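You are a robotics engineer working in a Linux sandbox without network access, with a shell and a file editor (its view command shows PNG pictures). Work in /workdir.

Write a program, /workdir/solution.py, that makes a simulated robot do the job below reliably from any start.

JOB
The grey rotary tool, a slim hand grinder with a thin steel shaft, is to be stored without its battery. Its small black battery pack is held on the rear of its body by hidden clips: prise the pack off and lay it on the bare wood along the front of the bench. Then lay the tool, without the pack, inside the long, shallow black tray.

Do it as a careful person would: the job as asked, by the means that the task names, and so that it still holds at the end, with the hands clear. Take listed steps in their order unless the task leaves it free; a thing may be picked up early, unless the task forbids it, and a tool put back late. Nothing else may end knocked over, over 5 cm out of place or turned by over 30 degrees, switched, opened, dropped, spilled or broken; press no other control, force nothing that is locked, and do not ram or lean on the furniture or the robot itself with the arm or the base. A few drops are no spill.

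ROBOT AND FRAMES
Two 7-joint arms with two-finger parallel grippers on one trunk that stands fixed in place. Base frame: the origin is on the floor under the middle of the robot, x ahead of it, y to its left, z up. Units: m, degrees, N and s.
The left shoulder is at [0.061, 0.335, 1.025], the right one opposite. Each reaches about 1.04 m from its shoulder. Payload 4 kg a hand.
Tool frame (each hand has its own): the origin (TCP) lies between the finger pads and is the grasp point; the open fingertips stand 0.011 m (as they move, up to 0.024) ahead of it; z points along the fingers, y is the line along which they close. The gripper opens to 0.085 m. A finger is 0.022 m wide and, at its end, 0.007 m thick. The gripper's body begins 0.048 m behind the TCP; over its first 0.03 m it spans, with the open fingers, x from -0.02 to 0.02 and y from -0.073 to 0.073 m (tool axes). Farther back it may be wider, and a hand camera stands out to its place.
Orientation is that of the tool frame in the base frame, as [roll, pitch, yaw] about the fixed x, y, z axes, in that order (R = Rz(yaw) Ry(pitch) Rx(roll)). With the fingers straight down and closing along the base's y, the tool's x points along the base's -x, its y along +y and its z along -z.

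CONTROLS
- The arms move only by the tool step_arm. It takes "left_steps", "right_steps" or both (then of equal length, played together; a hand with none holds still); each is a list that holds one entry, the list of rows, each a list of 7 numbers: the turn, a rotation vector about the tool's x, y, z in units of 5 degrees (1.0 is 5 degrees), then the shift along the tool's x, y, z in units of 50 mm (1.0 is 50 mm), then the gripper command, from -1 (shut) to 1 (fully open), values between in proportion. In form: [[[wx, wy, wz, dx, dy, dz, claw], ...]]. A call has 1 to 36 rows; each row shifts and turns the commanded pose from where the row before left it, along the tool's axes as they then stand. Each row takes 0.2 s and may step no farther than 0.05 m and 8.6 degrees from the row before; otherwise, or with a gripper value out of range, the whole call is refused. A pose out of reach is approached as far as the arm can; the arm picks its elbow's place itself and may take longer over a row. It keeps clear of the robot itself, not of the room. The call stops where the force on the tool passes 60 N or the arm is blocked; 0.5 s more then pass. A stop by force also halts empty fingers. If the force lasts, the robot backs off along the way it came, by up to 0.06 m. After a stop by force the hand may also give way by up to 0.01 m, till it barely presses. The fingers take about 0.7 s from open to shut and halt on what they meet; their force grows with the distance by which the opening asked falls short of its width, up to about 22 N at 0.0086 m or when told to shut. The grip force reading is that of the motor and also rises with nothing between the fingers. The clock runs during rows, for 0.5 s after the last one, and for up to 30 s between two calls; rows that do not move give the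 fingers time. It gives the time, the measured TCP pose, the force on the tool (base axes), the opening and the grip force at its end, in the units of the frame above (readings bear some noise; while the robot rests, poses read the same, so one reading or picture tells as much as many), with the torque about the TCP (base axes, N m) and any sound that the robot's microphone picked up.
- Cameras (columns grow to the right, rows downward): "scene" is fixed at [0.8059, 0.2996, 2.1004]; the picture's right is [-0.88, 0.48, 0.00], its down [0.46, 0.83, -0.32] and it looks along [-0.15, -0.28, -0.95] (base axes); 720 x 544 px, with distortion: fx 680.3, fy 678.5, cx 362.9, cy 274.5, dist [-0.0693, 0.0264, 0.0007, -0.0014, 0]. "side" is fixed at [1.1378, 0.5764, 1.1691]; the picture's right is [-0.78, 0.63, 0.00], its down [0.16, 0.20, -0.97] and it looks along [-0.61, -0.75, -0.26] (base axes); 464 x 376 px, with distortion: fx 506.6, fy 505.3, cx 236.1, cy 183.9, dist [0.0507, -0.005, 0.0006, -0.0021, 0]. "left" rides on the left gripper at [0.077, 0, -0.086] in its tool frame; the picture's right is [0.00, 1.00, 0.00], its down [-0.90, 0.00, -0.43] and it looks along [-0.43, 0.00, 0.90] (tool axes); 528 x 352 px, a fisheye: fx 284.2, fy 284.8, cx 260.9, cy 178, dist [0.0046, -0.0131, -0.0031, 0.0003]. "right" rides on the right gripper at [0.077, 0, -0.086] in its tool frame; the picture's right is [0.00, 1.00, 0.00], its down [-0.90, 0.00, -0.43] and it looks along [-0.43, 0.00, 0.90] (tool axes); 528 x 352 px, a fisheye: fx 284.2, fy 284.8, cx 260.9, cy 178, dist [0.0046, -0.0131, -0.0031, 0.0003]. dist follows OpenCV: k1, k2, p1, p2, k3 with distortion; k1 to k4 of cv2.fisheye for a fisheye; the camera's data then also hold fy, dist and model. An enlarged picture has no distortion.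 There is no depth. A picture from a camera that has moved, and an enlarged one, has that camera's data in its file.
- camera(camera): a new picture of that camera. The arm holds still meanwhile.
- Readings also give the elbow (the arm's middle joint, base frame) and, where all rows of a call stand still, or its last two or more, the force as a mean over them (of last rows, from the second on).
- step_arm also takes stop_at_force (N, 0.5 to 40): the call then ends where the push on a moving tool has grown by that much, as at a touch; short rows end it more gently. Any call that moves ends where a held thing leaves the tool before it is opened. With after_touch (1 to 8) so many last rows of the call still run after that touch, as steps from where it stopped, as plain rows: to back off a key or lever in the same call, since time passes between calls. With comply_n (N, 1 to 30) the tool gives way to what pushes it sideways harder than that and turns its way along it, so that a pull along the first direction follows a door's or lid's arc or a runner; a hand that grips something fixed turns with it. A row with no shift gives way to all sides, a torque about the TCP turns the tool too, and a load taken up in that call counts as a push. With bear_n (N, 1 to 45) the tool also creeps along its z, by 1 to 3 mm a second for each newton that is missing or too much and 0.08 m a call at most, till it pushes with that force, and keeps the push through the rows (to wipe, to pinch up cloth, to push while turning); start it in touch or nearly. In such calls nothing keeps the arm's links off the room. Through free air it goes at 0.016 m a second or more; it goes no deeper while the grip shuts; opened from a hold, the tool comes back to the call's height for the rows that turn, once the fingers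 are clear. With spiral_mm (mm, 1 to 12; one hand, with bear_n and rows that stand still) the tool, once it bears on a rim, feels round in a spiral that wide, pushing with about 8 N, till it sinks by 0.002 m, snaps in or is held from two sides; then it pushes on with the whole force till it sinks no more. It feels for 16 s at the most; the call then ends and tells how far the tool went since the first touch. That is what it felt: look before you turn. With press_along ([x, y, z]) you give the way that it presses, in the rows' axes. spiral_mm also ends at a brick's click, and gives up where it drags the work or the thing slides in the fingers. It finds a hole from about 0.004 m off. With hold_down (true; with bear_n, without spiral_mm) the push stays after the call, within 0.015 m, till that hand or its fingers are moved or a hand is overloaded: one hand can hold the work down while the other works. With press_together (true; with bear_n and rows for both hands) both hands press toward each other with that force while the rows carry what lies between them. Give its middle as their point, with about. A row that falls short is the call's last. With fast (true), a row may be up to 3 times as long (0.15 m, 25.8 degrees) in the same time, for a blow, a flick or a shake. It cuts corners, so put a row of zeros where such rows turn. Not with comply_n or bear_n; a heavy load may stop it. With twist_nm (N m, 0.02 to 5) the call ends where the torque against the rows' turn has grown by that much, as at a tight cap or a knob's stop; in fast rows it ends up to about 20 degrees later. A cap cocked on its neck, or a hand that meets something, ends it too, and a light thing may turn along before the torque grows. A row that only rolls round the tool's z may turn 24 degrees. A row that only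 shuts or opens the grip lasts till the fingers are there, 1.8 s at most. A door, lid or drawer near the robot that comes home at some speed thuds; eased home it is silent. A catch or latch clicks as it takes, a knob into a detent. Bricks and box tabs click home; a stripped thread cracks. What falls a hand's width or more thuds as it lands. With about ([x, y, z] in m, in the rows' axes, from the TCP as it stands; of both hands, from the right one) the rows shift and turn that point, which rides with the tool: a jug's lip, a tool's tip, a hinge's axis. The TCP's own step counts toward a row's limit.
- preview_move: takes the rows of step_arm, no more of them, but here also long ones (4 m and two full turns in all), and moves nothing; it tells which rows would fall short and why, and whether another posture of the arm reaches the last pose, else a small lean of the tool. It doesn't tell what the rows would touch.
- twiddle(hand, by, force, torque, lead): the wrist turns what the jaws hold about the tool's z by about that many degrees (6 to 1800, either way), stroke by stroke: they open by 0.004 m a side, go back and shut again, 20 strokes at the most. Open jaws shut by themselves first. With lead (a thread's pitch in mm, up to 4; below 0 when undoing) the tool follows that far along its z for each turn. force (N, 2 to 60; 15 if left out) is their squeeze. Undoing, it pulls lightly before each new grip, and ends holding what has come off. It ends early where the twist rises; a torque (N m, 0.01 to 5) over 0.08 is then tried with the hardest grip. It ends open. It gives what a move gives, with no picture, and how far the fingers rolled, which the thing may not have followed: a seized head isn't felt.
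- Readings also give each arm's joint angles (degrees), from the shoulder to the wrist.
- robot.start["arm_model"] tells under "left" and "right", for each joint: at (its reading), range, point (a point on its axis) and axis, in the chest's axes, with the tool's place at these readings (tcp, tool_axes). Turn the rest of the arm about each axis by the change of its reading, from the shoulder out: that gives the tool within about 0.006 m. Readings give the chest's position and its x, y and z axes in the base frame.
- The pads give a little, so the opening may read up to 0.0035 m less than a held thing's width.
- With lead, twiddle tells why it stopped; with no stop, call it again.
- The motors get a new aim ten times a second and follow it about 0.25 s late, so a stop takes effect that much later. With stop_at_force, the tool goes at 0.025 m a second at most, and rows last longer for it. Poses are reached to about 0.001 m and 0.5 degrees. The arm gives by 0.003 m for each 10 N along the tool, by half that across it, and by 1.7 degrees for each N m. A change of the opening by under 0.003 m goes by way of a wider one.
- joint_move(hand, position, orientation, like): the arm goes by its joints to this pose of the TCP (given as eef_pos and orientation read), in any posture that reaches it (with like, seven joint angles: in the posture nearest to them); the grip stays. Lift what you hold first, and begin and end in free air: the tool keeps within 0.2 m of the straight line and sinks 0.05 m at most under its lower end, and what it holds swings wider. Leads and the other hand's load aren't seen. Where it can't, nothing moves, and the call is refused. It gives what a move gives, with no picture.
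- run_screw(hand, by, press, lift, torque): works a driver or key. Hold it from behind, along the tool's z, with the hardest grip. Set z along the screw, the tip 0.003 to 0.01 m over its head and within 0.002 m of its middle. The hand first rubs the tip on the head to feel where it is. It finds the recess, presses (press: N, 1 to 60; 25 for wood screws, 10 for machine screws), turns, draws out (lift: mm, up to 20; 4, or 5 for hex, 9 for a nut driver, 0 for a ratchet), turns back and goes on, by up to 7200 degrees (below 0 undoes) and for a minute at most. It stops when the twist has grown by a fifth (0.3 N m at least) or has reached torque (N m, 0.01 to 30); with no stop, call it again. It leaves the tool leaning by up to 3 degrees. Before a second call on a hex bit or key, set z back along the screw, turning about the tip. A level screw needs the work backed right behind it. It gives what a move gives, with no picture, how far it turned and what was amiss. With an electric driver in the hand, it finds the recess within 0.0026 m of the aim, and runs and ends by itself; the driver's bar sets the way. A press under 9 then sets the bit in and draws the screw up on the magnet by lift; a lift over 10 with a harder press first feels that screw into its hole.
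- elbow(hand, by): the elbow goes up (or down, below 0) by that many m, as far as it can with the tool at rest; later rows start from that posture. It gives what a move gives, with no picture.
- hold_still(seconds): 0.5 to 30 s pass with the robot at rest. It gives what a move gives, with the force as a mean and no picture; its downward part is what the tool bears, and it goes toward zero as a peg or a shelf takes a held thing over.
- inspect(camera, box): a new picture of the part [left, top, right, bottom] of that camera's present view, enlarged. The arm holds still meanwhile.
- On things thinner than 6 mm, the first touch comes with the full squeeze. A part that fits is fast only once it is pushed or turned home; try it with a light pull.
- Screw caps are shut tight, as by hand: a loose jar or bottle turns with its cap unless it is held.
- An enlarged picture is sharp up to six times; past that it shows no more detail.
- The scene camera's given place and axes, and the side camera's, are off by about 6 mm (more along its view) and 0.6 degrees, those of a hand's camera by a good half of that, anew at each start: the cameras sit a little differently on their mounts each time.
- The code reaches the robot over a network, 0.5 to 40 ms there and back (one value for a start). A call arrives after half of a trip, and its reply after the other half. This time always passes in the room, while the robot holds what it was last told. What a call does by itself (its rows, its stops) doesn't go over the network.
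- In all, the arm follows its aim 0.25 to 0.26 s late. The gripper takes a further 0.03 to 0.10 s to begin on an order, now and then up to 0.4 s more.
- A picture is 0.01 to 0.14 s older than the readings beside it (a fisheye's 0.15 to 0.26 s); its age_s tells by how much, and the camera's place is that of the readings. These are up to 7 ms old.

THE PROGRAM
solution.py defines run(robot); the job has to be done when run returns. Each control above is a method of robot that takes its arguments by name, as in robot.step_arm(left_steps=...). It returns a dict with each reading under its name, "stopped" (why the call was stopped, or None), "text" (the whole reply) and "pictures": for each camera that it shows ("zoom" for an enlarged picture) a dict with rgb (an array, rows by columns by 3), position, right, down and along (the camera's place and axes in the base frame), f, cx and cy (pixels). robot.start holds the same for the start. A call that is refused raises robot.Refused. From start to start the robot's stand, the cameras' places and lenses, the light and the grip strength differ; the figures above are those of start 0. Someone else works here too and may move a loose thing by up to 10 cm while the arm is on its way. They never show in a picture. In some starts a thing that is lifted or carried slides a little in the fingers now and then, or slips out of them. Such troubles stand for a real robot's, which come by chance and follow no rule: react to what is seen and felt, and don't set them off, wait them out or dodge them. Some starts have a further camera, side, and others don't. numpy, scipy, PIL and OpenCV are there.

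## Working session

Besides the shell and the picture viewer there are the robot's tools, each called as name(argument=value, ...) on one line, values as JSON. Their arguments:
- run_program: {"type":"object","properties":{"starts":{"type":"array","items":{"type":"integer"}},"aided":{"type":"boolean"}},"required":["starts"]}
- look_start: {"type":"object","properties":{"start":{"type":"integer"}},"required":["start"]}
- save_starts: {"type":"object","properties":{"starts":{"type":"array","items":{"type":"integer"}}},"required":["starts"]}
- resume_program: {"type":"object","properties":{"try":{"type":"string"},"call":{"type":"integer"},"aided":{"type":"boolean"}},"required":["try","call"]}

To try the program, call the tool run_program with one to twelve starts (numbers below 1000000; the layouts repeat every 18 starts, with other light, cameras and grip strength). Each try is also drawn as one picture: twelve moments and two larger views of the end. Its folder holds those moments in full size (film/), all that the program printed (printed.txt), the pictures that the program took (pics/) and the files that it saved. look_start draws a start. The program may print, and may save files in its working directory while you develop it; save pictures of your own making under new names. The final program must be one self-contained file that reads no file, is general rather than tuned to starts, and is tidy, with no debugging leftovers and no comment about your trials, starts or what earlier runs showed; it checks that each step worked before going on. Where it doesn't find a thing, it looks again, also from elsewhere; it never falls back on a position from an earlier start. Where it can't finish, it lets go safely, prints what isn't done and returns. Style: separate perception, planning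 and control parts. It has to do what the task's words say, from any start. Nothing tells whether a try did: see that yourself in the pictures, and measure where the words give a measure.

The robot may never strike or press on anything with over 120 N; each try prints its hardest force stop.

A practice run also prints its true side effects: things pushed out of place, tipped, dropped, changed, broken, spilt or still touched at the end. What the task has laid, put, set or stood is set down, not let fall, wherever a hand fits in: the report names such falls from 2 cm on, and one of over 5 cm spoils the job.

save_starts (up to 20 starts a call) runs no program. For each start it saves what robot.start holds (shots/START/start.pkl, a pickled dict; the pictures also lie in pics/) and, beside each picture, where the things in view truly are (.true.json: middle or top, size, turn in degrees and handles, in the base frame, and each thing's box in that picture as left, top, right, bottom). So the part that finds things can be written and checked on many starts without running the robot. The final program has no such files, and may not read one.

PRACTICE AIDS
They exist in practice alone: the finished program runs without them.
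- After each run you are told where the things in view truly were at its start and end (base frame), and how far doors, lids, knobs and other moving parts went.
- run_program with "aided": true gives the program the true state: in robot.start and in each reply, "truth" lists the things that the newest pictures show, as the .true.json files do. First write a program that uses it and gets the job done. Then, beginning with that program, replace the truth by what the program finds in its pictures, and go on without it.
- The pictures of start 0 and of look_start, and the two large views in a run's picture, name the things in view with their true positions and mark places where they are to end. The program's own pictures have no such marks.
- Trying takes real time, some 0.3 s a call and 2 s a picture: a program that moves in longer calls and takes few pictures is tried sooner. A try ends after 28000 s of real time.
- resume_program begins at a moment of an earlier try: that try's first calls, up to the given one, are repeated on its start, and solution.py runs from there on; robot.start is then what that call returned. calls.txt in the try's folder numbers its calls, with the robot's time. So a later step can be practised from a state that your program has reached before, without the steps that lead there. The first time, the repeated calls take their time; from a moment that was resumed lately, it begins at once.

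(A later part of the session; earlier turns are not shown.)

```bash
cd /workdir; cat src/b_perception.py
```

```text
# ---------------------------------------------------------------------------------------- perception

class View:
    """A picture with its camera. Colours are measured against the wood's, whatever the light."""

    def __init__(self, picture, offset=np.zeros(3), hiders=()):
        self.eye = np.asarray(picture['position'], float) + offset
        self.axes = np.array([picture['right'], picture['down'], picture['along']], float)
        self.focal = np.array([picture['f'], picture.get('fy', picture['f'])])
        self.centre = np.array([picture['cx'], picture['cy']])
        self.dist = picture.get('dist')
        self.fisheye = picture.get('model') == 'fisheye'
        rgb = cv2.GaussianBlur(np.asarray(picture['rgb'], np.float32), (0, 0), 0.6)
        redness = np.clip(rgb[..., 0] - rgb[..., 2], 0, 255).astype(np.uint8)
        wood = redness >= cv2.threshold(redness, 0, 255, cv2.THRESH_OTSU)[0]
        warmth = np.log((rgb[..., 0] + 15) / (rgb[..., 2] + 15))
        warmth /= max(np.median(warmth[wood]), 0.3)
        light = np.log(rgb.mean(axis=2) + 10)
        light -= np.median(light[wood])
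        wood = np.clip((warmth - 0.42) / 0.45, 0, 1) * np.clip((light + 1.5) / 0.7, 0, 1)
        self.features = np.dstack([wood, light, warmth]).astype(np.float32)
        self.open = np.ones(light.shape, np.uint8)
        for parts, pose in hiders:
            for part in parts:
                if part.distance(pose.local(self.eye)) > 0.012:
                    self.blank(pose.apply(part.corners))

    def project(self, points):
        x, y, z = np.moveaxis((np.asarray(points, float) - self.eye) @ self.axes.T, -1, 0)
        k = self.dist
        if self.fisheye:
            radius = np.hypot(x, y) + 1e-12
            angle = np.arctan2(radius, z)
            square = np.minimum(angle * angle, 2.0)
            scale = angle * (1 + square * (k[0] + square * (k[1] + square * (k[2] + square * k[3])))) / radius
            a, b = x * scale, y * scale
        else:
            a, b = x / np.maximum(z, 1e-3), y / np.maximum(z, 1e-3)
            if k is not None:
                square = np.minimum(a * a + b * b, 1.0)
                scale = 1 + square * (k[0] + square * (k[1] + square * k[4]))
                cross = np.clip(2 * a * b, -1, 1)
                a, b = (a * scale + k[2] * cross + k[3] * (square + 2 * np.minimum(a * a, 1)),
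                        b * scale + k[3] * cross + k[2] * (square + 2 * np.minimum(b * b, 1)))
        return np.clip(np.stack([a, b], axis=-1) * self.focal + self.centre, -9999, 9999).astype(np.float32)

    def blank(self, corners):
        """Leave out the pixels that a convex part covers."""
        between = (corners[:, None] + corners[None]).reshape(-1, 3) / 2
        ahead = between[(between - self.eye) @ self.axes[2] > 0.01]
        if len(ahead) > 2:
            cv2.fillConvexPoly(self.open, cv2.convexHull(np.round(self.project(ahead)).astype(np.int32)), 0)

    def sample(self, image, grid):
        return cv2.remap(image, self.project(grid), None, cv2.INTER_LINEAR, borderMode=cv2.BORDER_REPLICATE)

    def sees(self, grid):
        return cv2.remap(self.open, self.project(grid), None, cv2.INTER_NEAREST, borderValue=0) > 0

    def pixel_size(self, point):
        return np.linalg.norm(point - self.eye) / self.focal[0]

    def from_above(self, frame, xs, ys):
        """The features on a grid in the frame's plane, where that grid is seen, and its points."""
        grid = frame.apply(np.stack(np.broadcast_arrays(xs[:, None], ys[None], 0.0), axis=-1))
        return self.sample(self.features, grid), self.sees(grid), grid


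def edge_rating(view, shape, pose, reach):
    """A function that rates, up to 1, how plainly the shape's edges show at poses near this one."""
    pixel = view.pixel_size(pose.place)
    reach = max(reach, 1.3 * pixel)
    image = cv2.GaussianBlur(view.features, (0, 0), 0.45 * reach / pixel) if reach > 2 * pixel else view.features
    pairs, tones, weights = shape.edges(pose.local(view.eye), reach)
    seen = view.sees(pose.apply(pairs)).all(axis=0)
    if not seen.any():
        return lambda at: 0.0
    weights = weights[seen] / max(weights[seen].sum(), 0.5 * weights.sum())
    pairs, tones = pairs[:, seen], tones[seen]

    def rate(at):
        inside, outside = view.sample(image, at.apply(pairs))
        wood, light, warmth = (outside - inside).T
        shade = -tones * light / 0.7 - (tones == BRIGHT) * (1 - inside[:, 0]) * warmth / 0.3
        return float(weights @ np.tanh(1.3 * np.maximum(wood, shade)))
    return rate


def share_in_view(view, shape, pose):
    """How much of the shape's outline lies in the picture and isn't covered by a hand."""
    pairs, _, weights = shape.edges(pose.local(view.eye), 0.001)
    return np.average(view.sees(pose.apply(pairs)).all(axis=0), weights=weights)


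COARSE, FINE = (0.008, 0.004), (0.002, 0.001)


def fit(view, shape, pose, reaches=COARSE + FINE, free=('shift', 'turn')):
    """Move the pose till the shape's edges match the picture's; returns it with its rating."""
    span, none, rating = shape.size.max() / 2, np.zeros(3), 0.0
    for reach in reaches:
        rate = edge_rating(view, shape, pose, reach)
        along = unit(pose.axes[:, 0] * (1, 1, 0))
        across = np.cross(UP, along)
        kinds = {'shift': [(along, none), (across, none)], 'turn': [(none, UP / span)],
                 'depth': [((view.eye - pose.place) / span, none)], 'rise': [(none, 3 * across / span)]}
        moves = np.array([np.ravel(move) for kind in free for move in kinds[kind]])

        def posed(values, start=pose, moves=moves):
            step = values @ moves
            return Pose(start.place + step[:3], rotation(step[3:]) @ start.axes)

        simplex = np.vstack([np.zeros(len(moves)), reach * np.eye(len(moves))])
        best = minimize(lambda values: -rate(posed(values)), simplex[0], method='Nelder-Mead',
                        options={'initial_simplex': simplex, 'xatol': reach / 10, 'fatol': 1})
        pose, rating = posed(best.x), -best.fun
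    return pose, rating


def blobs(image, seen, grid, size, rim, count):
    """The best places and headings for a bar of this size that stands out of a map from its rim."""
    cell = np.linalg.norm(grid[1, 0] - grid[0, 0])
    base = np.degrees(np.arctan2(*(grid[1, 0] - grid[0, 0])[1::-1]))
    steps = np.arange(-int((size[0] / 2 + rim) / cell) - 2, int((size[0] / 2 + rim) / cell) + 3) * cell
    offsets = np.stack(np.broadcast_arrays(steps[:, None], steps[None], 0.0), axis=-1)
    signed = ((image - 0.5) * seen).astype(np.float32)
    headings, responses = np.arange(0, 180, 7.5), []
    for heading in headings:
        beyond = (np.abs(offsets @ turn('z', heading))[..., :2] - np.array(size[:2]) / 2).max(axis=-1)
        inner, outer = beyond < 0, (beyond > 0.3 * rim) & (beyond < rim)
        kernel = inner / inner.sum() - outer / outer.sum()
        responses.append(cv2.filter2D(signed, -1, kernel, borderType=cv2.BORDER_CONSTANT))
    best, which = np.max(responses, axis=0), np.argmax(responses, axis=0)
    found = []
    for _ in range(count):
        cell_index = np.unravel_index(np.argmax(best), best.shape)
        if best[cell_index] < 0.15:
            break
        found.append((best[cell_index], Pose.lying(grid[cell_index], base + headings[which[cell_index]])))
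        best[np.linalg.norm(grid - grid[cell_index], axis=-1) < max(size[0] / 3, size[1])] = 0
    return found


def bench_map(view, bench, height, cell):
    """The bare wood and its borders from above, at this height over the bench."""
    return view.from_above(bench.frame.moved(height * UP), np.arange(-0.12, bench.depth + 0.15, cell),
                           np.arange(-0.8, 0.8, cell))


def best_thing(fits, least):
    """The best of the fits, each a shape with a pose and a rating, if it is rated highly enough."""
    shape, pose, rating = max(fits, key=lambda result: result[2], default=(None, None, 0))
    return Thing(shape, pose) if rating > least else None


def find_tray_at_any_height(view):
    """The tray on a surface of unknown height: its known size tells how far away it is."""
    guesses = []
    for height in np.arange(0.5, min(view.eye[2] - 0.15, 1.25), 0.05):
        features, seen, grid = view.from_above(Pose(height * UP), np.arange(0.3, 1.2, 0.008),
                                               np.arange(-0.8, 0.8, 0.008))
        guesses += blobs(1 - features[..., 0], seen, grid, TRAY.size, 0.03, 1)
    guesses.sort(key=lambda guess: -guess[0])
    return best_thing([(TRAY, *fit(view, TRAY, pose, (0.016,) + COARSE + FINE[:1], ('shift', 'turn', 'depth')))
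                       for _, pose in guesses[:2]], 0.5)


def find_bench(view, top):
    """The front edge of the wood, and how far the wood reaches from there."""
    xs, ys = np.arange(0.3, 1.3, 0.002), np.arange(-0.7, 0.7, 0.01)
    features, seen, _ = view.from_above(Pose(top * UP), xs, ys)
    wood = ((features[..., 0] > 0.5) & seen).astype(np.uint8)
    wood = cv2.morphologyEx(wood, cv2.MORPH_OPEN, np.ones((9, 3), np.uint8))
    runs = []
    for column, y in enumerate(ys):
        changes = np.flatnonzero(np.diff(wood[:, column]))
        if len(changes) > 1 and changes[0] > 3 and seen[changes[0] - 3, column]:
            runs.append((y, xs[changes[0]], xs[changes[1]]))
    if len(runs) < 12:
        return None
    y, front, back = np.array(runs).T
    slope, offset = siegelslopes(front, y)
    on_edge = np.abs(front - slope * y - offset) < 0.005
    depths = (back - front)[on_edge & (back - front > 0.15)]
    if on_edge.mean() < 0.5 or len(depths) < 5:
        return None
    return Bench(Pose.lying((offset, 0, top), -np.degrees(np.arctan(slope))), float(np.median(depths)))


def refine_bench(view, bench, top):
    """The bench at its measured height, with the edges of the wood where a close view shows them."""
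    frame = bench.frame.moved((top - bench.top) * UP)
    xs = np.arange(-0.05, bench.depth + 0.06, 0.001)
    features, seen, _ = view.from_above(frame, xs, bench.along(view.eye) + np.arange(-0.25, 0.25, 0.004))
    wood = (features[..., 0] > 0.5).astype(int)
    steps = np.diff(wood, axis=0) * (seen[1:] & seen[:-1])

    def edge(expected, sign):
        rows, _ = np.nonzero((sign * steps > 0) & (np.abs(xs[1:] - expected) < 0.045)[:, None])
        votes = np.convolve(np.bincount(rows, minlength=len(xs)), np.ones(5), 'same')
        return xs[np.argmax(votes)] if votes.max() >= 8 else expected

    front = edge(0.0, 1)
    return Bench(frame.moved(front * frame.axes[:, 0]), edge(front + bench.depth, -1) - front)


def find_tray(view, scene):
    features, seen, grid = bench_map(view, scene.bench, TRAY.size[2] / 2, 0.006)
    known = scene.tray.pose
    guesses = [pose for _, pose in blobs(1 - features[..., 0], seen, grid, TRAY.size, 0.03, 2)]
    guesses.append(known.moved((grid[0, 0, 2] - known.place[2]) * UP))
    fits = [(TRAY, *fit(view, TRAY, pose, COARSE + FINE[:1])) for pose in guesses]
    return best_thing([one for one in fits if 0 < scene.bench.inboard(one[1].place) < scene.bench.depth], 0.45)


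def resting(tool, scene):
    """The tool's pose, at this place and heading, when it rests on the wood, the tray's floor or its rim."""
    xs = np.arange(TOOL_REAR, TOOL_TIP, 0.003)
    axis = Pose.lying(tool.place, tool.heading).apply(xs[:, None] * (1, 0, 0))
    beyond = (np.abs(scene.tray.pose.local(axis))[:, :2] - TRAY_INSIDE).max(axis=1)
    ground = np.select([beyond < 0, beyond < 0.006], [TRAY_FLOOR, TRAY.size[2]], 0.0)
    needed = scene.bench.top + ground + np.interp(xs, *TOOL_PROFILE.T)
    slopes = np.linspace(-0.3, 0.3, 241)
    heights = (needed[None] - slopes[:, None] * xs[None]).max(axis=1)
    lowest = np.argmin(heights)
    return Pose.lying((*tool.place[:2], heights[lowest]), tool.heading, np.degrees(np.arctan(slopes[lowest])))


def slid_into_place(view, pose):
    """The tool's pose moved along its own axis to where its edges fit best."""
    rate = edge_rating(view, TOOL, pose, 0.003)
    return max((pose @ Pose((shift, 0, 0)) for shift in np.arange(-0.039, 0.04, 0.003)), key=rate)


def tool_guesses(view, scene):
    """The likeliest rough pose among the grey bars in the picture and the last one known, and its reverse."""
    features, seen, grid = bench_map(view, scene.bench, 1.4 * TOOL_RADIUS, 0.004)
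    grey = (1 - features[..., 0]) * np.clip((features[..., 1] + 0.8) / 0.5, 0, 1)
    guesses = [pose for _, pose in blobs(grey, seen, grid, (0.15, 0.03), 0.016, 3)]
    guesses += [pose @ REVERSED for pose in guesses] + ([scene.tool.pose] if scene.tool else [])
    best = best_tool(view, [fit(view, TOOL, resting(pose, scene), COARSE) for pose in guesses], 0.1)
    return [slid_into_place(view, resting(pose, scene)) for pose in (best.pose, best.pose @ REVERSED)] if best else []


def best_tool(view, fits, least):
    """The best of the fits. One counts for less if part of it is out of sight, as a reversed tool's shaft may be."""
    pose, rating = max(fits, key=lambda one: one[1] * (1 + share_in_view(view, TOOL, one[0])), default=(None, 0))
    return Thing(TOOL, pose) if rating > least else None


def find_tool(view, scene):
    """The tool as it rests on the bench or the tray; if that fits poorly, at whatever tilt the picture shows."""
    fits = []
    for pose in tool_guesses(view, scene):
        pose, _ = fit(view, TOOL, resting(pose, scene), (COARSE[1], FINE[0]))
        fits.append(fit(view, TOOL, resting(pose, scene), FINE))
    return best_tool(view, fits, 0.47) or best_tool(
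        view, [fit(view, TOOL, pose, COARSE[1:] + FINE, ('shift', 'turn', 'rise')) for pose, _ in fits], 0.5)


def find_tool_again(view, scene):
    """The tool; where it was last seen, less plain edges will do, as in the shadow of the hand."""
    return find_tool(view, scene) or best_tool(view, [fit(view, TOOL, scene.tool.pose, FINE)], 0.33)


def find_tool_at_any_height(view, scene):
    """The tool with its distance taken from its known size, which tells the height of the bench."""
    fits = [fit(view, TOOL, pose, free=('shift', 'turn', 'depth')) for pose in tool_guesses(view, scene)]
    return best_tool(view, fits, 0.55)


def find_held_tool(view, expected):
    """The tool in the fingers, where it may have slid or swivelled a little."""
    pose, _ = fit(view, TOOL, expected, COARSE[1:], ('shift',))
    tool = best_thing([(TOOL, *fit(view, TOOL, pose, (0.003,) + FINE, ('shift', 'depth', 'rise')))], 0.45)
    return tool if tool and tool.pose.near(expected, 0.025, 15) else None


def find_seated_pack(view, scene):
    """The pack on the tool, known by its outline and by being darker than the tool's back. None if the seat is bare."""
    def light(height, xs):
        frame = scene.tool.pose.moved(height * UP)
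        return view.from_above(frame, np.array(xs), np.linspace(-0.005, 0.005, 5))[0][..., 1]

    seat = scene.tool.pose @ SEAT
    pose, rating = fit(view, SEATED_PACK, seat, (0.003, 0.0015))
    on_seat = light(SEAT.place[2], SEAT.place[0] + np.linspace(-0.018, 0.018, 25))
    beside = light(TOOL_RADIUS, [*np.linspace(-0.076, -0.066, 6), *np.linspace(-0.012, 0.018, 12)])
    darkness = np.percentile(beside, 25) - np.percentile(on_seat, 10)
    if darkness + 2 * rating < 1.3:
        return None
    return Thing(SEATED_PACK, pose if rating > 0.4 and pose.near(seat, 0.012, 25) else seat)


def behind_tool(view, grid, tool):
    """Which points of the grid the tool's body hides from the camera."""
    hidden = np.zeros(grid.shape[:-1], bool)
    if tool:
        near = distance_to_tool(grid, tool) < 0.05
        hidden[near] = TOOL.parts[0].hides(tool.pose.local(grid[near]), tool.pose.local(view.eye))
    return hidden


def find_loose_pack(view, scene):
    """The pack on the wood, on whichever of its faces it lies: rated by how it stands out, and by its outline."""
    features, seen, grid = view.from_above(scene.bench.frame.moved(0.01 * UP),
                                           np.arange(0.002, scene.bench.depth, 0.003), np.arange(-0.8, 0.8, 0.003))
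    seen &= (distance_to_tray(grid, scene.tray) > 0.015) & (distance_to_tool(grid, scene.tool) > 0.004)
    seen &= (unit(view.eye - grid)[..., 2] > 0.55) & ~behind_tool(view, grid, scene.tool)
    guesses, fits = blobs(1 - features[..., 0], seen, grid, (0.032, 0.02), 0.012, 3), []
    for (contrast, guess), shape, quarter in product(guesses, LOOSE_PACKS, (0, 90)):
        start = Pose.lying((*guess.place[:2], scene.bench.top + shape.size[2] / 2), guess.heading + quarter)
        pose, rating = fit(view, shape, start, COARSE[1:])
        if rating > 0.4 and contrast > 0.3:
            pose, rating = fit(view, shape, pose, FINE)
            fits.append((shape, pose, contrast + rating * share_in_view(view, shape, pose)))
    return best_thing([(shape, pose, rating) for shape, pose, rating in fits
                       if distance_to_tool(pose.place, scene.tool) > 0.002
                       and distance_to_tray(pose.place, scene.tray) > 0.004
                       and scene.bench.inboard(pose.place) < scene.bench.depth - 0.01], 0.97)


def is_bare_wood(view, place):
    offsets = np.linspace(-0.03, 0.03, 9)
    features, seen, _ = view.from_above(Pose(place), offsets, offsets)
    return seen.all() and features[..., 0].min() > 0.5


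def camera_offset(picture, hand, opening):
    """How far the hand's camera sits from its stated place, in the hand's frame, judged by the fingertips."""
    view, tips = View(picture), open_fingertips(opening)
    pose, _ = fit(view, Shape(tips, 0.001), hand, (0.004, 0.002, 0.001, 0.0005), ('shift', 'depth'))
    plainest = min(edge_rating(view, Shape([tip], 0.001), pose, 0.001)(pose) for tip in tips)
    offset = -hand.local(pose.place)
    return offset if plainest > 0.19 and np.linalg.norm(offset) < 0.016 else None


def tool_margin(scene):
    """How far the tool stays inside the tray's rim, at the point where it comes nearest."""
    ends = scene.tray.pose.local(scene.tool.pose.apply(TOOL_PROFILE[:, :1] * (1, 0, 0)))
    return min((TRAY_INSIDE[0] - np.abs(ends[:, 0])).min(),
               (TRAY_INSIDE[1] - np.abs(ends[:, 1]) - TOOL_PROFILE[:, 1]).min() + 0.008)


def pack_on_wood(scene):
    return (0.02 < scene.bench.inboard(scene.pack.pose.place) < scene.bench.depth - 0.02
            and distance_to_tray(scene.pack.pose.place, scene.tray) > 0.02)
```

```bash
cd /workdir; cat src/c_planning.py
```

```text
# ------------------------------------------------------------------------------------------ planning

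FULL_OPENING = 0.085
HOVER = 0.055           # height over a grasp at which the hand stops for a last look
CLUTTER = 0.06          # height allowed for whatever stands behind the bare wood
FALL_ROOM = 0.027       # from the carrying fingertips up to the tool's back
HOLD_APPROACH = 0.07
HOLD_OPENING = 0.068
NEUTRAL_POSTURE = [0, 10, 0, 90, 0, 65, 0]


def cheapest_first(options):
    """The choices out of pairs of a cost and a choice, in the order of their costs."""
    return [choice for _, choice in sorted(options, key=lambda option: option[0])]


def leaning(degrees):
    """The hand pointing down and this far toward +x, with its camera on the +x side."""
    return turn('y', -degrees) @ np.diag([1.0, -1.0, -1.0])


# The holding hand takes the tool's rear from behind, camera down, which leaves room above the pack.
HOLD = Pose((-0.059, 0, 0.004), leaning(70) @ turn('z', 180))


class Arm:
    """What one arm can reach."""

    def __init__(self, name, start):
        model = start['arm_model'][name]
        joints = np.array(model['point'])
        self.name = name
        self.shoulder = np.array(start['chest position']) + joints[1] @ np.array(start['chest axes'])
        self.length = np.linalg.norm(joints[3] - joints[1]) + np.linalg.norm(joints[5] - joints[3])
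        self.wrist = np.array([0, 0, -np.linalg.norm(model['tcp'] - joints[5])])
        self.roll_sign = np.sign(np.dot(model['axis'][6], model['tool_axes'][2]))
        self.side = np.sign(self.shoulder[1])

    def stretch(self, pose):
        return np.linalg.norm(pose.apply(self.wrist) - self.shoulder) / self.length

    def reaches(self, *poses):
        return all(0.45 < self.stretch(pose) < 0.985
                   and pose.axes[:, 2] @ unit((pose.apply(self.wrist) - self.shoulder) * (1, 1, 0)) > -0.2
                   for pose in poses)

    def bearing(self, place):
        return np.degrees(np.arctan2(*(place - self.shoulder)[1::-1]))


@dataclass
class Grasp:
    """The hand's pose in a thing's frame, the thing's width there, and the opening to come in with."""
    arm: Arm
    grip: Pose
    width: float
    opening: float


def skyline(points, scene, margin, skip=None):
    """The height of whatever lies under these points or within the margin, apart from the thing to skip."""
    inboard, rim = scene.bench.inboard(points), distance_to_tray(points, scene.tray)
    height = scene.bench.top + np.select(
        [inboard > scene.bench.depth + 0.025, rim < -0.006 - margin, rim < margin, inboard > -margin],
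        [CLUTTER, TRAY_FLOOR, TRAY.size[2], 0.0], -1.0)
    boxes = [] if scene.seated or scene.pack is None else [scene.pack]
    if scene.tool and scene.tool is not skip:
        x = np.clip(scene.tool.pose.local(points)[..., 0], TOOL_REAR, TOOL_TIP)
        back = scene.tool.pose.place[2] + x * scene.tool.pose.axes[2, 0] + np.interp(x, *TOOL_PROFILE.T)
        back += 0.006 * (np.abs(x - TOOL_SWITCH.corners[:, 0].mean()) < 0.007 + margin)
        height = np.where(distance_to_tool(points, scene.tool) < margin, np.maximum(height, back), height)
    if scene.tool and scene.seated:
        boxes.append(Thing(SEATED_PACK, scene.tool.pose @ SEAT))
    for box in boxes:
        if box is not skip:
            over = (np.abs(box.pose.local(points)) - box.shape.size / 2)[..., :2].max(axis=-1) < margin
            height = np.where(over, np.maximum(height, box.pose.place[2] + box.shape.size[2] / 2), height)
    return height


@lru_cache(maxsize=None)
def hand_points(opening_mm):
    shares = np.array([0, 0.2, 0.4])[:, None, None, None]
    return np.vstack([(part.corners[:, None] * (1 - shares) + part.corners[None] * shares).reshape(-1, 3)
                      for part in hand_parts(opening_mm)])


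def clearance(pose, opening, scene, margin=0.002, skip=None):
    """How far the hand stays above everything on the bench."""
    points = pose.apply(hand_points(round(1000 * opening)))
    return (points[:, 2] - skyline(points, scene, margin, skip)).min()


def has_room(grasp, at, scene, thing):
    """Whether the hand can come down round the thing, were it at this pose, and open and shut there."""
    pose, gaps = at @ grasp.grip, np.linspace(grasp.opening, grasp.width, 3)
    return (grasp.arm.reaches(pose, pose.moved(0.03 * UP))
            and all(clearance(pose, gap, scene, skip=thing) > 0.0015 for gap in gaps))


def grip_at(lean, depth, width):
    """The leaning hand with its pads about the origin, their lowest corner this far below it."""
    sine, cosine = np.sin(np.radians(lean)), np.cos(np.radians(lean))
    return Pose((-0.012 * sine, 0, fingertip_reach(width) * cosine + 0.011 * sine - depth), leaning(lean))


def viewpoint(arm, place, heading, distance=0.26):
    """A pose from which the hand's camera looks at this place, from as nearly above as the arm allows."""
    bearing = arm.bearing(place)
    headings = [(abs(wrap(heading - bearing)) / 20, heading), (12, bearing)]
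    options = sorted((tilt + cost, tilt, toward) for cost, toward in headings for tilt in (0, 10, 20, 30, 40))
    for _, tilt, toward in options:
        axes = turn('z', toward) @ leaning(25.5 + tilt)
        eye = place - distance * turn('z', toward) @ leaning(tilt)[:, 2]
        pose = Pose(eye - axes @ (0.077, 0, -0.086), axes)
        if arm.reaches(pose):
            return pose
    return None


def parking(arm):
    return Pose(arm.shoulder + (0.33, 0.06 * arm.side, 0.1), leaning(15))


def is_twisted(joints):
    """Whether the wrist is bent backward, or the upper arm or the forearm is rolled far round."""
    return joints[5] < 0 or max(abs(joints[2]), abs(joints[4])) > 110


def between(start, end, step, degrees):
    angle = np.degrees(np.linalg.norm(start.turn_to(end)))
    count = int(max(np.linalg.norm(end.place - start.place) / step, angle / degrees)) + 1
    return [start.toward(end, share) for share in np.linspace(0, 1, count + 1)[1:]]


def through(poses, step, degrees):
    return [pose for start, end in zip(poses, poses[1:]) for pose in between(start, end, step, degrees)]


def routes(arm, start, end, wrist_roll, scene):
    """Paths through free air, best first: the hand rolls the way that its last joint has room for."""
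    axis = np.cross(start.axes[:, 2], end.axes[:, 2])
    swing = unit(axis) * np.arctan2(np.linalg.norm(axis), start.axes[:, 2] @ end.axes[:, 2])
    twist = Pose((0, 0, 0), (rotation(swing) @ start.axes).T @ end.axes).heading
    twists = [angle for angle in (twist, twist - 360 * np.sign(twist)) if abs(angle) < 270]
    twists.sort(key=lambda angle: abs(wrist_roll + arm.roll_sign * angle) + abs(angle) / 3)
    for twist, lift in product(twists, (None, 0.0, 0.05, 0.12)):
        first, last = start, end
        if lift is not None:
            level = max(start.place[2], end.place[2]) + lift
            first, last = (pose.moved((level - pose.place[2]) * UP) for pose in (start, end))
        shift = last.place - first.place
        count = int(max(np.linalg.norm(shift) / 0.04, np.hypot(np.degrees(np.linalg.norm(swing)), twist) / 8)) + 1
        across = [Pose(first.place + share * shift, rotation(share * swing) @ start.axes @ turn('z', share * twist))
                  for share in np.linspace(0, 1, count + 1)[1:]]
        if scene is not None:
            room = [clearance(pose, FULL_OPENING, scene, 0.01) for pose in [start] + across + [end]]
            if min(room) < min(0.015, room[0], room[-1]) - 0.001:
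                continue
        yield across if lift is None else between(start, first, 0.04, 8) + across + between(last, end, 0.04, 8)


def lined_up(tool, end):
    """The end pose drawn back along its axis, to where the tool is now or else to just outside the tray."""
    outside = TOOL.size[0] + 0.045
    return end @ Pose((np.clip(end.local(tool.place)[0], -outside, outside), 0, 0))


def carry_path(scene, thing, end):
    """The thing's poses till it hangs over the end: just above what lies below, and short of the clutter.
    The tool enters the tray lengthwise, and so high that it would fall clear of the fingers if it slipped."""
    stations = [thing.pose, end]
    if thing.shape is TOOL:
        xs = np.linspace(TOOL_REAR, TOOL_TIP, 45)
        underside, margin, gap = np.column_stack([xs, 0 * xs, -np.interp(xs, *TOOL_PROFILE.T)]), 0.03, 0.014
        if distance_to_tray(end.place, scene.tray) < 0:
            stations.insert(1, lined_up(thing.pose, end))
    else:
        underside, margin, gap = thing.shape.parts[0].corners, 0.015, 0.007
    poses, heights = [], []
    for pose in through(stations, 0.02, 5):
        overshoot = scene.bench.inboard(pose.apply(underside)).max() - scene.bench.depth - 0.015
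        poses.append(pose.moved(-max(overshoot, 0) * scene.bench.frame.axes[:, 0]))
        points = poses[-1].apply(underside)
        height = pose.place[2] + (skyline(points, scene, margin, thing) - points[:, 2]).max() + gap
        heights.append(max(height, resting(poses[-1], scene).place[2] + FALL_ROOM) if thing.shape is TOOL else height)
    heights = maximum_filter1d(heights, 3)
    lifted = thing.pose.moved(max(heights[0] - thing.pose.place[2], gap) * UP)
    return [lifted] + [pose.moved((height - pose.place[2]) * UP) for pose, height in zip(poses, heights)]


def hold_poses(tool):
    """Where the holding hand waits behind the tool, and where it holds it."""
    hold = Pose.lying(tool.place, tool.heading) @ HOLD
    return hold @ Pose((0, 0, -HOLD_APPROACH)), hold


def can_hold(arm, scene):
    poses = hold_poses(scene.tool.pose)
    return (abs(scene.tool.pose.rise) < 1.5 and arm.reaches(*poses)
            and all(clearance(pose, HOLD_OPENING, scene, 0.006, scene.tool) > 0.001 for pose in poses))


def plan_prising(arm, pack):
    """The most upright grasp on the seated pack that the arm can make."""
    for lean in (3, 6, 9, 12):
        grip = grip_at(lean, 0.0055, PACK_WIDTH)
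        if arm.reaches((pack @ grip).moved(0.04 * UP)) and arm.stretch(pack @ grip) < 0.955:
            return Grasp(arm, grip, PACK_WIDTH, 2 * PACK_WIDTH)
    return None


def work_poses(holder, worker, scene):
    """Where the tool can lie for both hands to work on it, best first: at the edge, turned to keep its tip
    over the wood, with the pack well inboard and clear of the tray."""
    bench, options = scene.bench, []
    axis = np.linspace(TOOL_REAR, TOOL_TIP, 12)[:, None] * (1, 0, 0)
    for along in np.arange(-0.45, 0.45, 0.01):
        pose = bench.frame @ Pose.lying((0.015, along, TOOL_RADIUS), -25 * holder.side) @ Pose((-TOOL_REAR, 0, 0))
        prising = plan_prising(worker, pose @ SEAT)
        if not (prising and holder.reaches(*hold_poses(pose))):
            continue
        if distance_to_tray(pose.apply(axis), scene.tray).min() < 0.1:
            continue
        if not scene.seated and scene.pack and distance_to_tool(scene.pack.pose.place, Thing(TOOL, pose)) < 0.07:
            continue
        strain = max(worker.stretch(pose @ SEAT @ grip_at(8, 0, PACK_WIDTH)),
                     holder.stretch(pose @ grip_at(45, 0, TOOL_WIDTH)))
        options.append((strain + 0.3 * np.linalg.norm(pose.place - scene.tool.pose.place), pose))
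    return cheapest_first(options)


def tray_poses():
    """The tool's possible poses in the tray, in the tray's frame, each with a cost."""
    floor = TRAY_FLOOR + TOOL_RADIUS - TRAY.size[2] / 2
    return [(2.5 * abs(skew), Pose.lying((0, 0, floor), about + skew) @ Pose(-TOOL_MIDDLE))
            for about in (0, 180) for skew in (0, -5, 5)]


def rolled(tool, degrees):
    """The eight-sided tool tipped over one of the two edges of the flat on which it rests."""
    edge = Pose((0, -0.007 * np.sign(degrees), -TOOL_RADIUS))
    return tool @ edge @ Pose((0, 0, 0), turn('x', degrees)) @ edge.inverse()


def in_fingers(hand, tool):
    """The hand's pose in the frame of the tool that it holds: the pads centre the tool and square it up."""
    seen = hand.inverse() @ tool
    forward = unit(seen.axes[:, 0] * (1, 0, 1))
    sideways = np.array([0, np.sign(seen.axes[1, 1]), 0])
    return Pose(seen.place * (1, 0, 1), np.column_stack([forward, sideways, np.cross(forward, sideways)])).inverse()


def plan_transfers(arms, scene, ends):
    """Ways of bringing the tool to one of the ends, each a cost with a pose.
    Returns pairs of a grasp and the tool's pose as it is to be set down, best first."""
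    tool, options = scene.tool, []
    rolls = (0, -8, 8, -16, 16) + (() if scene.seated else (-24, 24))
    placings = sorted(((cost + abs(roll) + abs(wrap(end.heading - tool.pose.heading)) / 5, rolled(end, roll))
                       for cost, end in ends for roll in rolls), key=lambda placing: placing[0])
    for arm, about, lean in product(arms, (0, 180), (45, 30, 15)):
        for depth in (0.009, 0.005, 0.001, -0.002):
            grip = Pose((0.002, 0, 0), turn('z', about)) @ grip_at(lean, depth, TOOL_WIDTH)
            picks = ((1.5 * abs(roll) - 300 * opening,
                      Grasp(arm, Pose((0, 0, 0), turn('x', roll)) @ grip, TOOL_WIDTH, opening))
                     for roll in rolls for opening in (0.066, 0.05))
            pick = next(((cost, grasp) for cost, grasp in picks if has_room(grasp, tool.pose, scene, tool)), None)
            laying = Grasp(arm, grip, TOOL_WIDTH, 0.048)
            placing = pick and next(((cost, end) for cost, end in placings if has_room(laying, end, scene, tool)), None)
            if placing:
                (pick_cost, grasp), (placing_cost, end) = pick, placing
                options.append((pick_cost + placing_cost + (45 - lean) / 3 + about / 9 - 1500 * depth, (grasp, end)))
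                break
    return cheapest_first(options)


def plan_pack_grasps(arms, scene):
    """Grasps on the loose pack for which the fingers have room, the most natural first."""
    pack, options = scene.pack, []
    depth = min(pack.shape.size[2] / 2 - 0.003, 0.007)
    for arm, quarter, lean, aside, slack in product(arms, (0, 90, 180, 270), (0, 12, 25, 40),
                                                    (0, -0.006, 0.006), (0.02, 0.01)):
        width = pack.shape.size[0 if quarter % 180 else 1]
        awkward = abs(wrap(pack.pose.heading + quarter - arm.bearing(pack.pose.place)))
        if awkward < 115:
            grip = Pose((0, 0, 0), turn('z', quarter)) @ grip_at(lean, depth, width).moved((aside, 0, 0))
            cost = awkward / 4 + abs(lean - 12) / 2 + 500 * width + 2000 * abs(aside) - 1500 * slack
            options.append((cost, Grasp(arm, grip, width, width + slack)))
    return [grasp for grasp in cheapest_first(options) if has_room(grasp, pack.pose, scene, pack)]


def plan_pack_spot(grasp, pack, scene, view):
    """The pack's pose on bare wood, inboard of the edge and out of the way of the tool and the tray."""
    bench, options = scene.bench, []
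    tool_at, pack_at = bench.along(scene.tool.pose.place), bench.along(pack.pose.place)
    away = np.sign(tool_at - bench.along(scene.tray.pose.place))
    for inboard, shift in product(np.arange(0.05, bench.depth - 0.06, 0.01), np.arange(-0.36, 0.36, 0.02)):
        place = bench.frame.apply((inboard, pack_at + shift, 0))
        pose = Pose.lying(place + pack.shape.size[2] / 2 * UP, pack.pose.heading)
        room = min(distance_to_tool(place, scene.tool), distance_to_tray(place, scene.tray))
        if room > 0.06 and grasp.arm.reaches((pose @ grasp.grip).moved(0.03 * UP)):
            in_the_way = away * (pack_at + shift - tool_at) < 0
            cost = np.linalg.norm(place - pack.pose.place) - 2 * min(room, 0.14) - 2 * min(inboard, 0.1) + in_the_way
            options.append((cost, (place, pose)))
    return next((pose for place, pose in cheapest_first(options) if is_bare_wood(view, place)), None)
```

```bash
cd /workdir; cat src/d_control.py; cat dev/shim.py dev/faults.py; cat dev/ed.py dev/pics.py dev/mont.py
```

```text
# ------------------------------------------------------------------------------------------- control

class Setback(Exception):
    """A step didn't go as planned. Its cost is how many of the step's tries it uses up."""
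    cost = 1


class Missing(Setback):
    """A thing wasn't found, even by a search of the whole bench."""
    cost = 4


class OutOfReach(Setback):
    """The arm has no way of making a planned move."""


def required(value, complaint):
    if value is None:
        raise Setback(complaint)
    return value


class Body:
    """The robot's controls, its latest readings, and its two hands."""

    def __init__(self, robot):
        self.robot, self.readings = robot, robot.start
        self.hands = {name: Hand(self, Arm(name, robot.start)) for name in ('left', 'right')}

    def ask(self, control, **arguments):
        try:
            return getattr(self.robot, control)(**arguments)
        except self.robot.Refused as refusal:
            raise Setback(f'{control} was refused: {refusal}') from refusal

    def act(self, control, **arguments):
        """Make a move, and check afterwards that each hand still holds what it held."""
        self.readings = self.ask(control, **arguments)
        for hand in self.hands.values():
            if hand.held_width and hand.opening < hand.held_width - 0.004:
                hand.held_width = None
                raise Setback(f'what the {hand.arm.name} hand held has slipped out')
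        return self.readings

    def picture(self, camera):
        return self.ask('camera', camera=camera)['pictures'][camera]

    def view(self, camera, offset=np.zeros(3)):
        """A new picture, without the parts that the hands cover."""
        hands = [(hand_parts(round(1000 * hand.opening)), hand.pose) for hand in self.hands.values()]
        return View(self.picture(camera), offset, hands)


class Hand:
    """One hand's moves, each of them checked."""

    STILL = np.zeros(6)
    FELL_SHORT = 'the arm fell short'

    def __init__(self, body, arm):
        self.body, self.arm = body, arm
        self.asked_opening = FULL_OPENING
        self.held_width = None
        self.camera_offset = None

    def reading(self, name):
        return self.body.readings[f'{self.arm.name}_{name}']

    @property
    def pose(self):
        axes = Rotation.from_euler('xyz', self.reading('orientation'), degrees=True).as_matrix()
        return Pose(self.reading('eef_pos'), axes)

    @property
    def opening(self):
        return self.reading('grip_width')

    def view(self):
        offset = np.zeros(3) if self.camera_offset is None else self.pose.axes @ self.camera_offset
        return self.body.view(self.arm.name, offset)

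    def calibrate(self):
        self.camera_offset = camera_offset(self.body.picture(self.arm.name), self.pose, self.opening)

    def steps(self, rows):
        """The argument of step_arm for rows of a turn in radians and a shift in metres."""
        claw = float(np.clip(2 * self.asked_opening / FULL_OPENING - 1, -1, 1))
        rows = [[*(np.degrees(row[:3]) / 5).tolist(), *(np.asarray(row[3:]) / 0.05).tolist(), claw] for row in rows]
        return {f'{self.arm.name}_steps': [rows]}

    def rows_through(self, path):
        return [np.r_[before.turn_to(after), before.local(after.place)]
                for before, after in zip([self.pose] + path, path)]

    def can_follow(self, path):
        rows = self.rows_through(path[::-(len(path) // 36 + 1)][::-1])
        return 'fall short' not in self.body.ask('preview_move', **self.steps(rows))['text']

    def rest_of(self, path):
        """The path from the pose nearest to the hand's on."""
        gaps = [np.linalg.norm(row * (1, 1, 1, 10, 10, 10)) for pose in path for row in self.rows_through([pose])]
        return path[int(np.argmin(gaps)):]

    def follow(self, path, **options):
        """Go through closely spaced poses. Returns why the hand stopped short, or None.
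        After a warning of a slip it goes on, provided that the fingers still hold what they held."""
        warnings = 0
        while path:
            part = between(self.pose, path[0], 0.045, 8.3) + path[1:32]
            rows = self.rows_through(part) + [self.STILL]
            stopped = self.body.act('step_arm', **self.steps(rows), **options)['stopped']
            if stopped and 'left the tool' in stopped and warnings < 3:
                warnings += 1
                self.body.act('hold_still', seconds=1.0)
                path = self.rest_of(path)
            elif stopped or not self.pose.near(part[-1], 0.008, 3):
                return stopped or self.FELL_SHORT
            else:
                path = path[32:]
        return None

    def go_through(self, path):
        stopped = self.follow(path)
        if stopped:
            kind = OutOfReach if stopped == self.FELL_SHORT else Setback
            raise kind(f'the {self.arm.name} hand did not get there: {stopped}')

    def move(self, *ends, step=0.03, degrees=6):
        """Go in straight lines through the ends."""
        self.go_through(through((self.pose,) + ends, step, degrees))

    def feel_toward(self, end, force):
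        """Go slowly, stopping at a touch. Returns how far short of the end it was stopped, or 0 if it got there."""
        stopped = self.follow(between(self.pose, end, 0.02, 4), stop_at_force=force)
        return np.linalg.norm(self.pose.place - end.place) if stopped else 0.0

    def untwist(self):
        """Rise and draw back as far as the arm's posture allows, then park the arm in its neutral posture."""
        home = parking(self.arm)
        raised = self.pose.moved(np.clip(home.place[2] - self.pose.place[2], 0, 0.15) * UP)
        drawn = raised.moved(np.clip(self.arm.stretch(raised) - 0.8, 0, 0.1) * unit(self.arm.shoulder - raised.place))
        for pose in (raised, drawn):
            self.follow(between(self.pose, pose, 0.04, 8))
        self.body.act('joint_move', hand=self.arm.name, position=home.place.tolist(), like=NEUTRAL_POSTURE,
                      orientation=Rotation.from_matrix(home.axes).as_euler('xyz', degrees=True).tolist())

    def travel(self, end, opening, scene, onward=()):
        """Take the empty hand through free air, arriving in a posture from which it can follow the onward poses."""
        self.asked_opening = opening
        if self.pose.near(end, 0.002, 1) and abs(self.opening - opening) < 0.004 and not onward:
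            return
        for afresh in (False, True):
            if afresh:
                self.untwist()
            elif is_twisted(self.reading('joint angles')):
                continue
            for path in routes(self.arm, self.pose, end, self.reading('joint angles')[6], scene):
                if self.can_follow(path + through((end, *onward), 0.04, 8)):
                    return self.go_through(path)
        raise OutOfReach(f'the {self.arm.name} hand has no way to where it is needed')

    def set_opening(self, opening):
        self.asked_opening, self.held_width = opening, None
        self.body.act('step_arm', **self.steps([self.STILL] * 3))

    def shut_on(self, width):
        self.set_opening(0.0)
        found = self.opening
        if abs(found - width) > 0.008:
            self.set_opening(max(found, width) + 0.015)
            raise Setback(f'the {self.arm.name} hand shut to {found:.3f} m, not on {width:.3f} m')
        self.held_width = found

    def force_after(self, rows, **options):
        readings = self.body.act('step_arm', **self.steps(rows + [self.STILL] * 2), **options)
        return np.array(readings.get(f'{self.arm.name}_mean force', self.reading('wrist_force')))

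    def prise(self):
        """Lever what the fingers hold about its front lower edge and lift it, a little at a time, till it is free."""
        start, resting_force = self.pose, self.force_after([])
        lever = np.array([0, np.radians(0.5), 0, 0, 0, -0.00125])
        for _ in range(14):
            pull = np.linalg.norm(self.force_after([lever], about=[0.016, 0, 0.025]) - resting_force)
            if 'pop' in self.body.readings['text'] or (self.pose.place[2] > start.place[2] + 0.008 and pull < 2):
                return
            if pull > 25:
                break
        self.move(start)
        raise Setback('the pack did not come off')

    def set_down(self, expected, force):
        """Lower what is held till it touches, which has to be at about the expected height."""
        short = self.feel_toward(expected.moved(-0.010 * UP), force)
        if short > 0.022:
            raise Setback('what was being set down met something too early')
        if not short:
            raise Setback('what was being set down met nothing')

    def release(self):
        """Open, and back away: backward if the hand lies nearly level, else upward."""
        if self.held_width:
            self.set_opening(self.held_width + 0.015)
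        pose = self.pose
        fingers = pose.axes[:, 2]
        if fingers[2] > -0.45:
            way = [pose.moved(-HOLD_APPROACH * fingers)]
        else:
            way = [pose.moved(0.03 * UP), pose.moved(HOVER * UP - 0.03 * fingers * (1, 1, 0))]
        self.follow(through([pose] + way, 0.02, 5))




# ---- development shim: records calls and pictures, prints estimates beside the truth
import pickle as _pk, sys as _sys, time as _time, traceback as _tb
_run = run
class _Spy:
    def __init__(s, robot):
        s.r = robot; s.start = robot.start; s.Refused = robot.Refused; s.log = []; s.last = robot.start; s.truth = {}; s.note(robot.start)
    def note(s, x):
        for t in x.get('truth') or []:
            if 'centre' in t and t['name'] in ('rotary tool', 'black tool tray', 'rotary tool battery pack'): s.truth[t['name'][-4:]] = t
    def __getattr__(s, name):
        def call(**k):
            who = [f.name for f in _tb.extract_stack()[:-1] if f.name not in ('ask', 'act', 'follow', 'go_through', 'picture', 'attempt', 'do', 'run', 'w')][-3:]
            x = getattr(s.r, name)(**k); s.note(x)
            if name == 'camera':
                s.log.append(dict(tag='/'.join(who), cam=k['camera'], pic=x['pictures'][k['camera']], truth=x.get('truth'), read={a: b for a, b in s.last.items() if a not in ('pictures', 'truth', 'text')}))
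                print('  pic', len(s.log) - 1, k['camera'], '/'.join(who), ' '.join('%s %s %d/%d' % (n, t['centre'], t['yaw'], t['tilt']) for n, t in s.truth.items()), file=_LOG)
            elif name == 'preview_move':
                if 'short' in x['text']: print('  preview', x['text'][:170], file=_LOG)
            else:
                s.last = x; h = k.get('hand') or ('left' if 'left_steps' in k else 'right')
                ex = [l for l in x['text'].split('\n') if not l.startswith(('time', 'left_', 'right_', 'chest', 'left joints', 'right joints'))]
                print('%6.1f' % x['time'], '/'.join(who), h[0], x[h + '_eef_pos'], 'F', x.get(h + '_mean force', x[h + '_wrist_force']), 'w', x[h + '_grip_width'], 'j', [round(a) for a in x[h + '_joint angles']], ex or '', file=_LOG)
            return x
        return call
def _wrap(name, key):
    f = globals()[name]
    def w(view, *a):
        t0 = _time.process_time(); r = f(view, *a); txt = 'None'
        if r is not None:
            txt = '%s h %.1f rise %.1f rate %.2f' % (np.round(r.pose.place, 4), r.pose.heading, r.pose.rise, edge_rating(view, r.shape, r.pose, 0.001 if key != 'tray' else 0.002)(r.pose))
            t = _SPY.truth.get(key)
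            if t:
                c = r.pose.apply((0.004, 0, 0)) if key == 'tool' else r.pose.place
                txt += ' ERR %s %.1f' % (np.round((c - t['centre']) * 1000, 1), wrap(r.pose.heading - t['yaw'], 90 if key == 'pack' else 180))
            if key == 'pack': txt += ' size %s' % (r.shape.size * 1000).round()
        print('    ', name, txt, '%.1fs' % (_time.process_time() - t0), file=_LOG)
        return r
    globals()[name] = w
    return w
def run(robot):
    global _LOG, _SPY
    _LOG = open('log.txt', 'w', buffering=1); _SPY = _Spy(robot)
    for n in ('find_tool', 'find_tool_at_any_height', 'find_held_tool'): _wrap(n, 'tool')
    for n in ('find_tray', 'find_tray_at_any_height'): _wrap(n, 'tray')
    for n in ('find_seated_pack', 'find_loose_pack'): _wrap(n, 'pack')
    Job.seek_tool.__defaults__ = (find_tool,)
    for n in ('camera_offset', 'refine_bench', 'find_bench', 'tool_margin', 'plan_transfers', 'plan_pack_grasps'):
        def mk(f, n):
            def w(*a):
                t0 = _time.process_time(); r = f(*a); q = r
                if isinstance(r, Bench): q = (r.frame.place.round(4), round(r.frame.heading, 1), round(r.depth, 3))
                if n == 'plan_transfers': q = len(r), [(g.arm.name, g.opening, g.grip.place.round(4).tolist(), g.grip.axes[:, 2].round(2).tolist(), e.place.round(3).tolist(), e.axes[:, 2].round(2).tolist(), round(e.heading)) for g, e in r[:2]]
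                if n == 'plan_pack_grasps': q = len(r), [(g.arm.name, g.opening, g.grip.place.round(4).tolist(), g.grip.axes[:, 2].round(2).tolist()) for g in r[:2]]
                print('    ', n, q, '%.1fs' % (_time.process_time() - t0), file=_LOG); return r
            return w
        globals()[n] = mk(globals()[n], n)
    class Tee:
        def __init__(s, o): s.o = o
        def write(s, t): s.o.write(t); _LOG.write(t)
        def flush(s): s.o.flush()
    _sys.stdout = Tee(_sys.stdout)
    try:
        _run(_SPY)
    finally:
        _pk.dump(_SPY.log, open('log.pkl', 'wb')); print('time', _SPY.last['time']); _sys.stdout = _sys.stdout.o



# ---- development only: injected faults
import zlib as _zl
_run2 = run
def run(robot):
    rng = np.random.default_rng(_zl.crc32(repr(robot.start['left_joint angles']).encode() + robot.start['pictures']['scene']['rgb'][::40, ::40].tobytes()) + SEED)
    left = dict(FAULTS)
    go = Hand.go_through
    def go_through(self, path):
        who = [f.name for f in _tb.extract_stack()]
        kind = 'droppack' if 'lay_pack' in who else 'droptool' if 'store_tool' in who else None
        if self.held_width and left.get(kind) and (len(path) > 5):
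            left[kind] -= 1
            share = rng.uniform(*SHARE[kind]); n = max(1, int(share * len(path)))
            if n > 12: go(self, path[:n - 8]); path = path[n - 8:]; n = 8
            w = self.held_width; self.held_width = None
            print('FAULT', kind, round(share, 2))
            rows = self.rows_through(path[:n + 6]); rows += [self.STILL] * (n + 6 - len(rows)); st = self.steps(rows)
            for r in st[self.arm.name + '_steps'][0][n:n + 2]: r[6] = 2 * (w + 0.008) / FULL_OPENING - 1
            self.body.act('step_arm', **st)
            if self.opening > 0.01: self.held_width = self.opening
            raise Setback('injected slip')
        return go(self, path)
    Hand.go_through = go_through
    def shove(job):
        sc = job.scene
        for _ in range(200):
            a, r = rng.uniform(0, 2 * np.pi), rng.uniform(0.04, 0.1)
            end = Pose.lying(sc.tool.pose.place + (r * np.cos(a), r * np.sin(a), 0), sc.tool.pose.heading + rng.uniform(-30, 30))
            axis = end.apply(np.linspace(TOOL_REAR, TOOL_TIP, 20)[:, None] * (1, 0, 0))
            if sc.bench.inboard(end.place) < 0.03 or distance_to_tray(axis, sc.tray).min() < 0.02 or sc.bench.inboard(axis).max() > sc.bench.depth + 0.07: continue
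            if sc.pack and distance_to_tool(sc.pack.pose.place, Thing(TOOL, end)) < 0.03: continue
            plans = plan_transfers(job.arms, sc, [(0, end)])
            if plans: break
        print('FAULT shove', end.place.round(3), round(end.heading))
        job.transfer_tool(plans); job.park_hands()
    for name, kind in (('deal_with_pack', 'shove1'), ('store_tool', 'shove2')):
        def mk(f, kind):
            def step(job):
                if left.get(kind):
                    left[kind] -= 1; keep = dict(left); left.clear(); job.seek_tool(job.worker); old = job.scene.tool
                    try: shove(job)
                    finally: left.update(keep)
                    job.scene.tool = old
                return f(job)
            return step
        setattr(Job, name, mk(getattr(Job, name), kind))
    _run2(robot)
def edit(p, *pairs):
    p='/workdir/src/'+p if '/' not in p else p
    s=open(p).read()
    for a,b in pairs:
        assert s.count(a)==1,(p,a,s.count(a)); s=s.replace(a,b)
    open(p,'w').write(s)
def swap(p, first, nxt, new):
    p='/workdir/src/'+p
    s=open(p).read(); a=s.index(first); b=s.index(nxt,a) if nxt else len(s)
    open(p,'w').write(s[:a]+new+s[b:])
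import sys, glob, json
from PIL import Image, ImageDraw
r=glob.glob('/workdir/runs/'+sys.argv[1])[0]; lo,hi=int(sys.argv[2]),int(sys.argv[3])
fs=[f for f in sorted(glob.glob(r+'/pics/*.png')) if lo<=int(f.split('/')[-1][:3])<=hi]
W,H=528,352; cols=3
im=Image.new('RGB',(W*cols,H*((len(fs)+cols-1)//cols)))
for i,f in enumerate(fs):
    a=Image.open(f).convert('RGB'); a.thumbnail((W,H)); j=json.load(open(f[:-3]+'json'))
    ImageDraw.Draw(a).text((4,4),f.split('/')[-1]+' '+str([round(x,3) for x in j.get('position',[])]),fill=(255,255,0))
    im.paste(a,(W*(i%cols),H*(i//cols)))
im.save('/workdir/dev/mont.png')
import numpy as np
from PIL import Image
def mont(ims, name='/workdir/dev/mont.png', cols=3):
    H=max(i.shape[0] for i in ims); W=max(i.shape[1] for i in ims)
    im=Image.new('RGB',(W*cols,H*((len(ims)+cols-1)//cols)))
    for k,a in enumerate(ims): im.paste(Image.fromarray(a),(W*(k%cols),H*(k//cols)))
    im.save(name)
```

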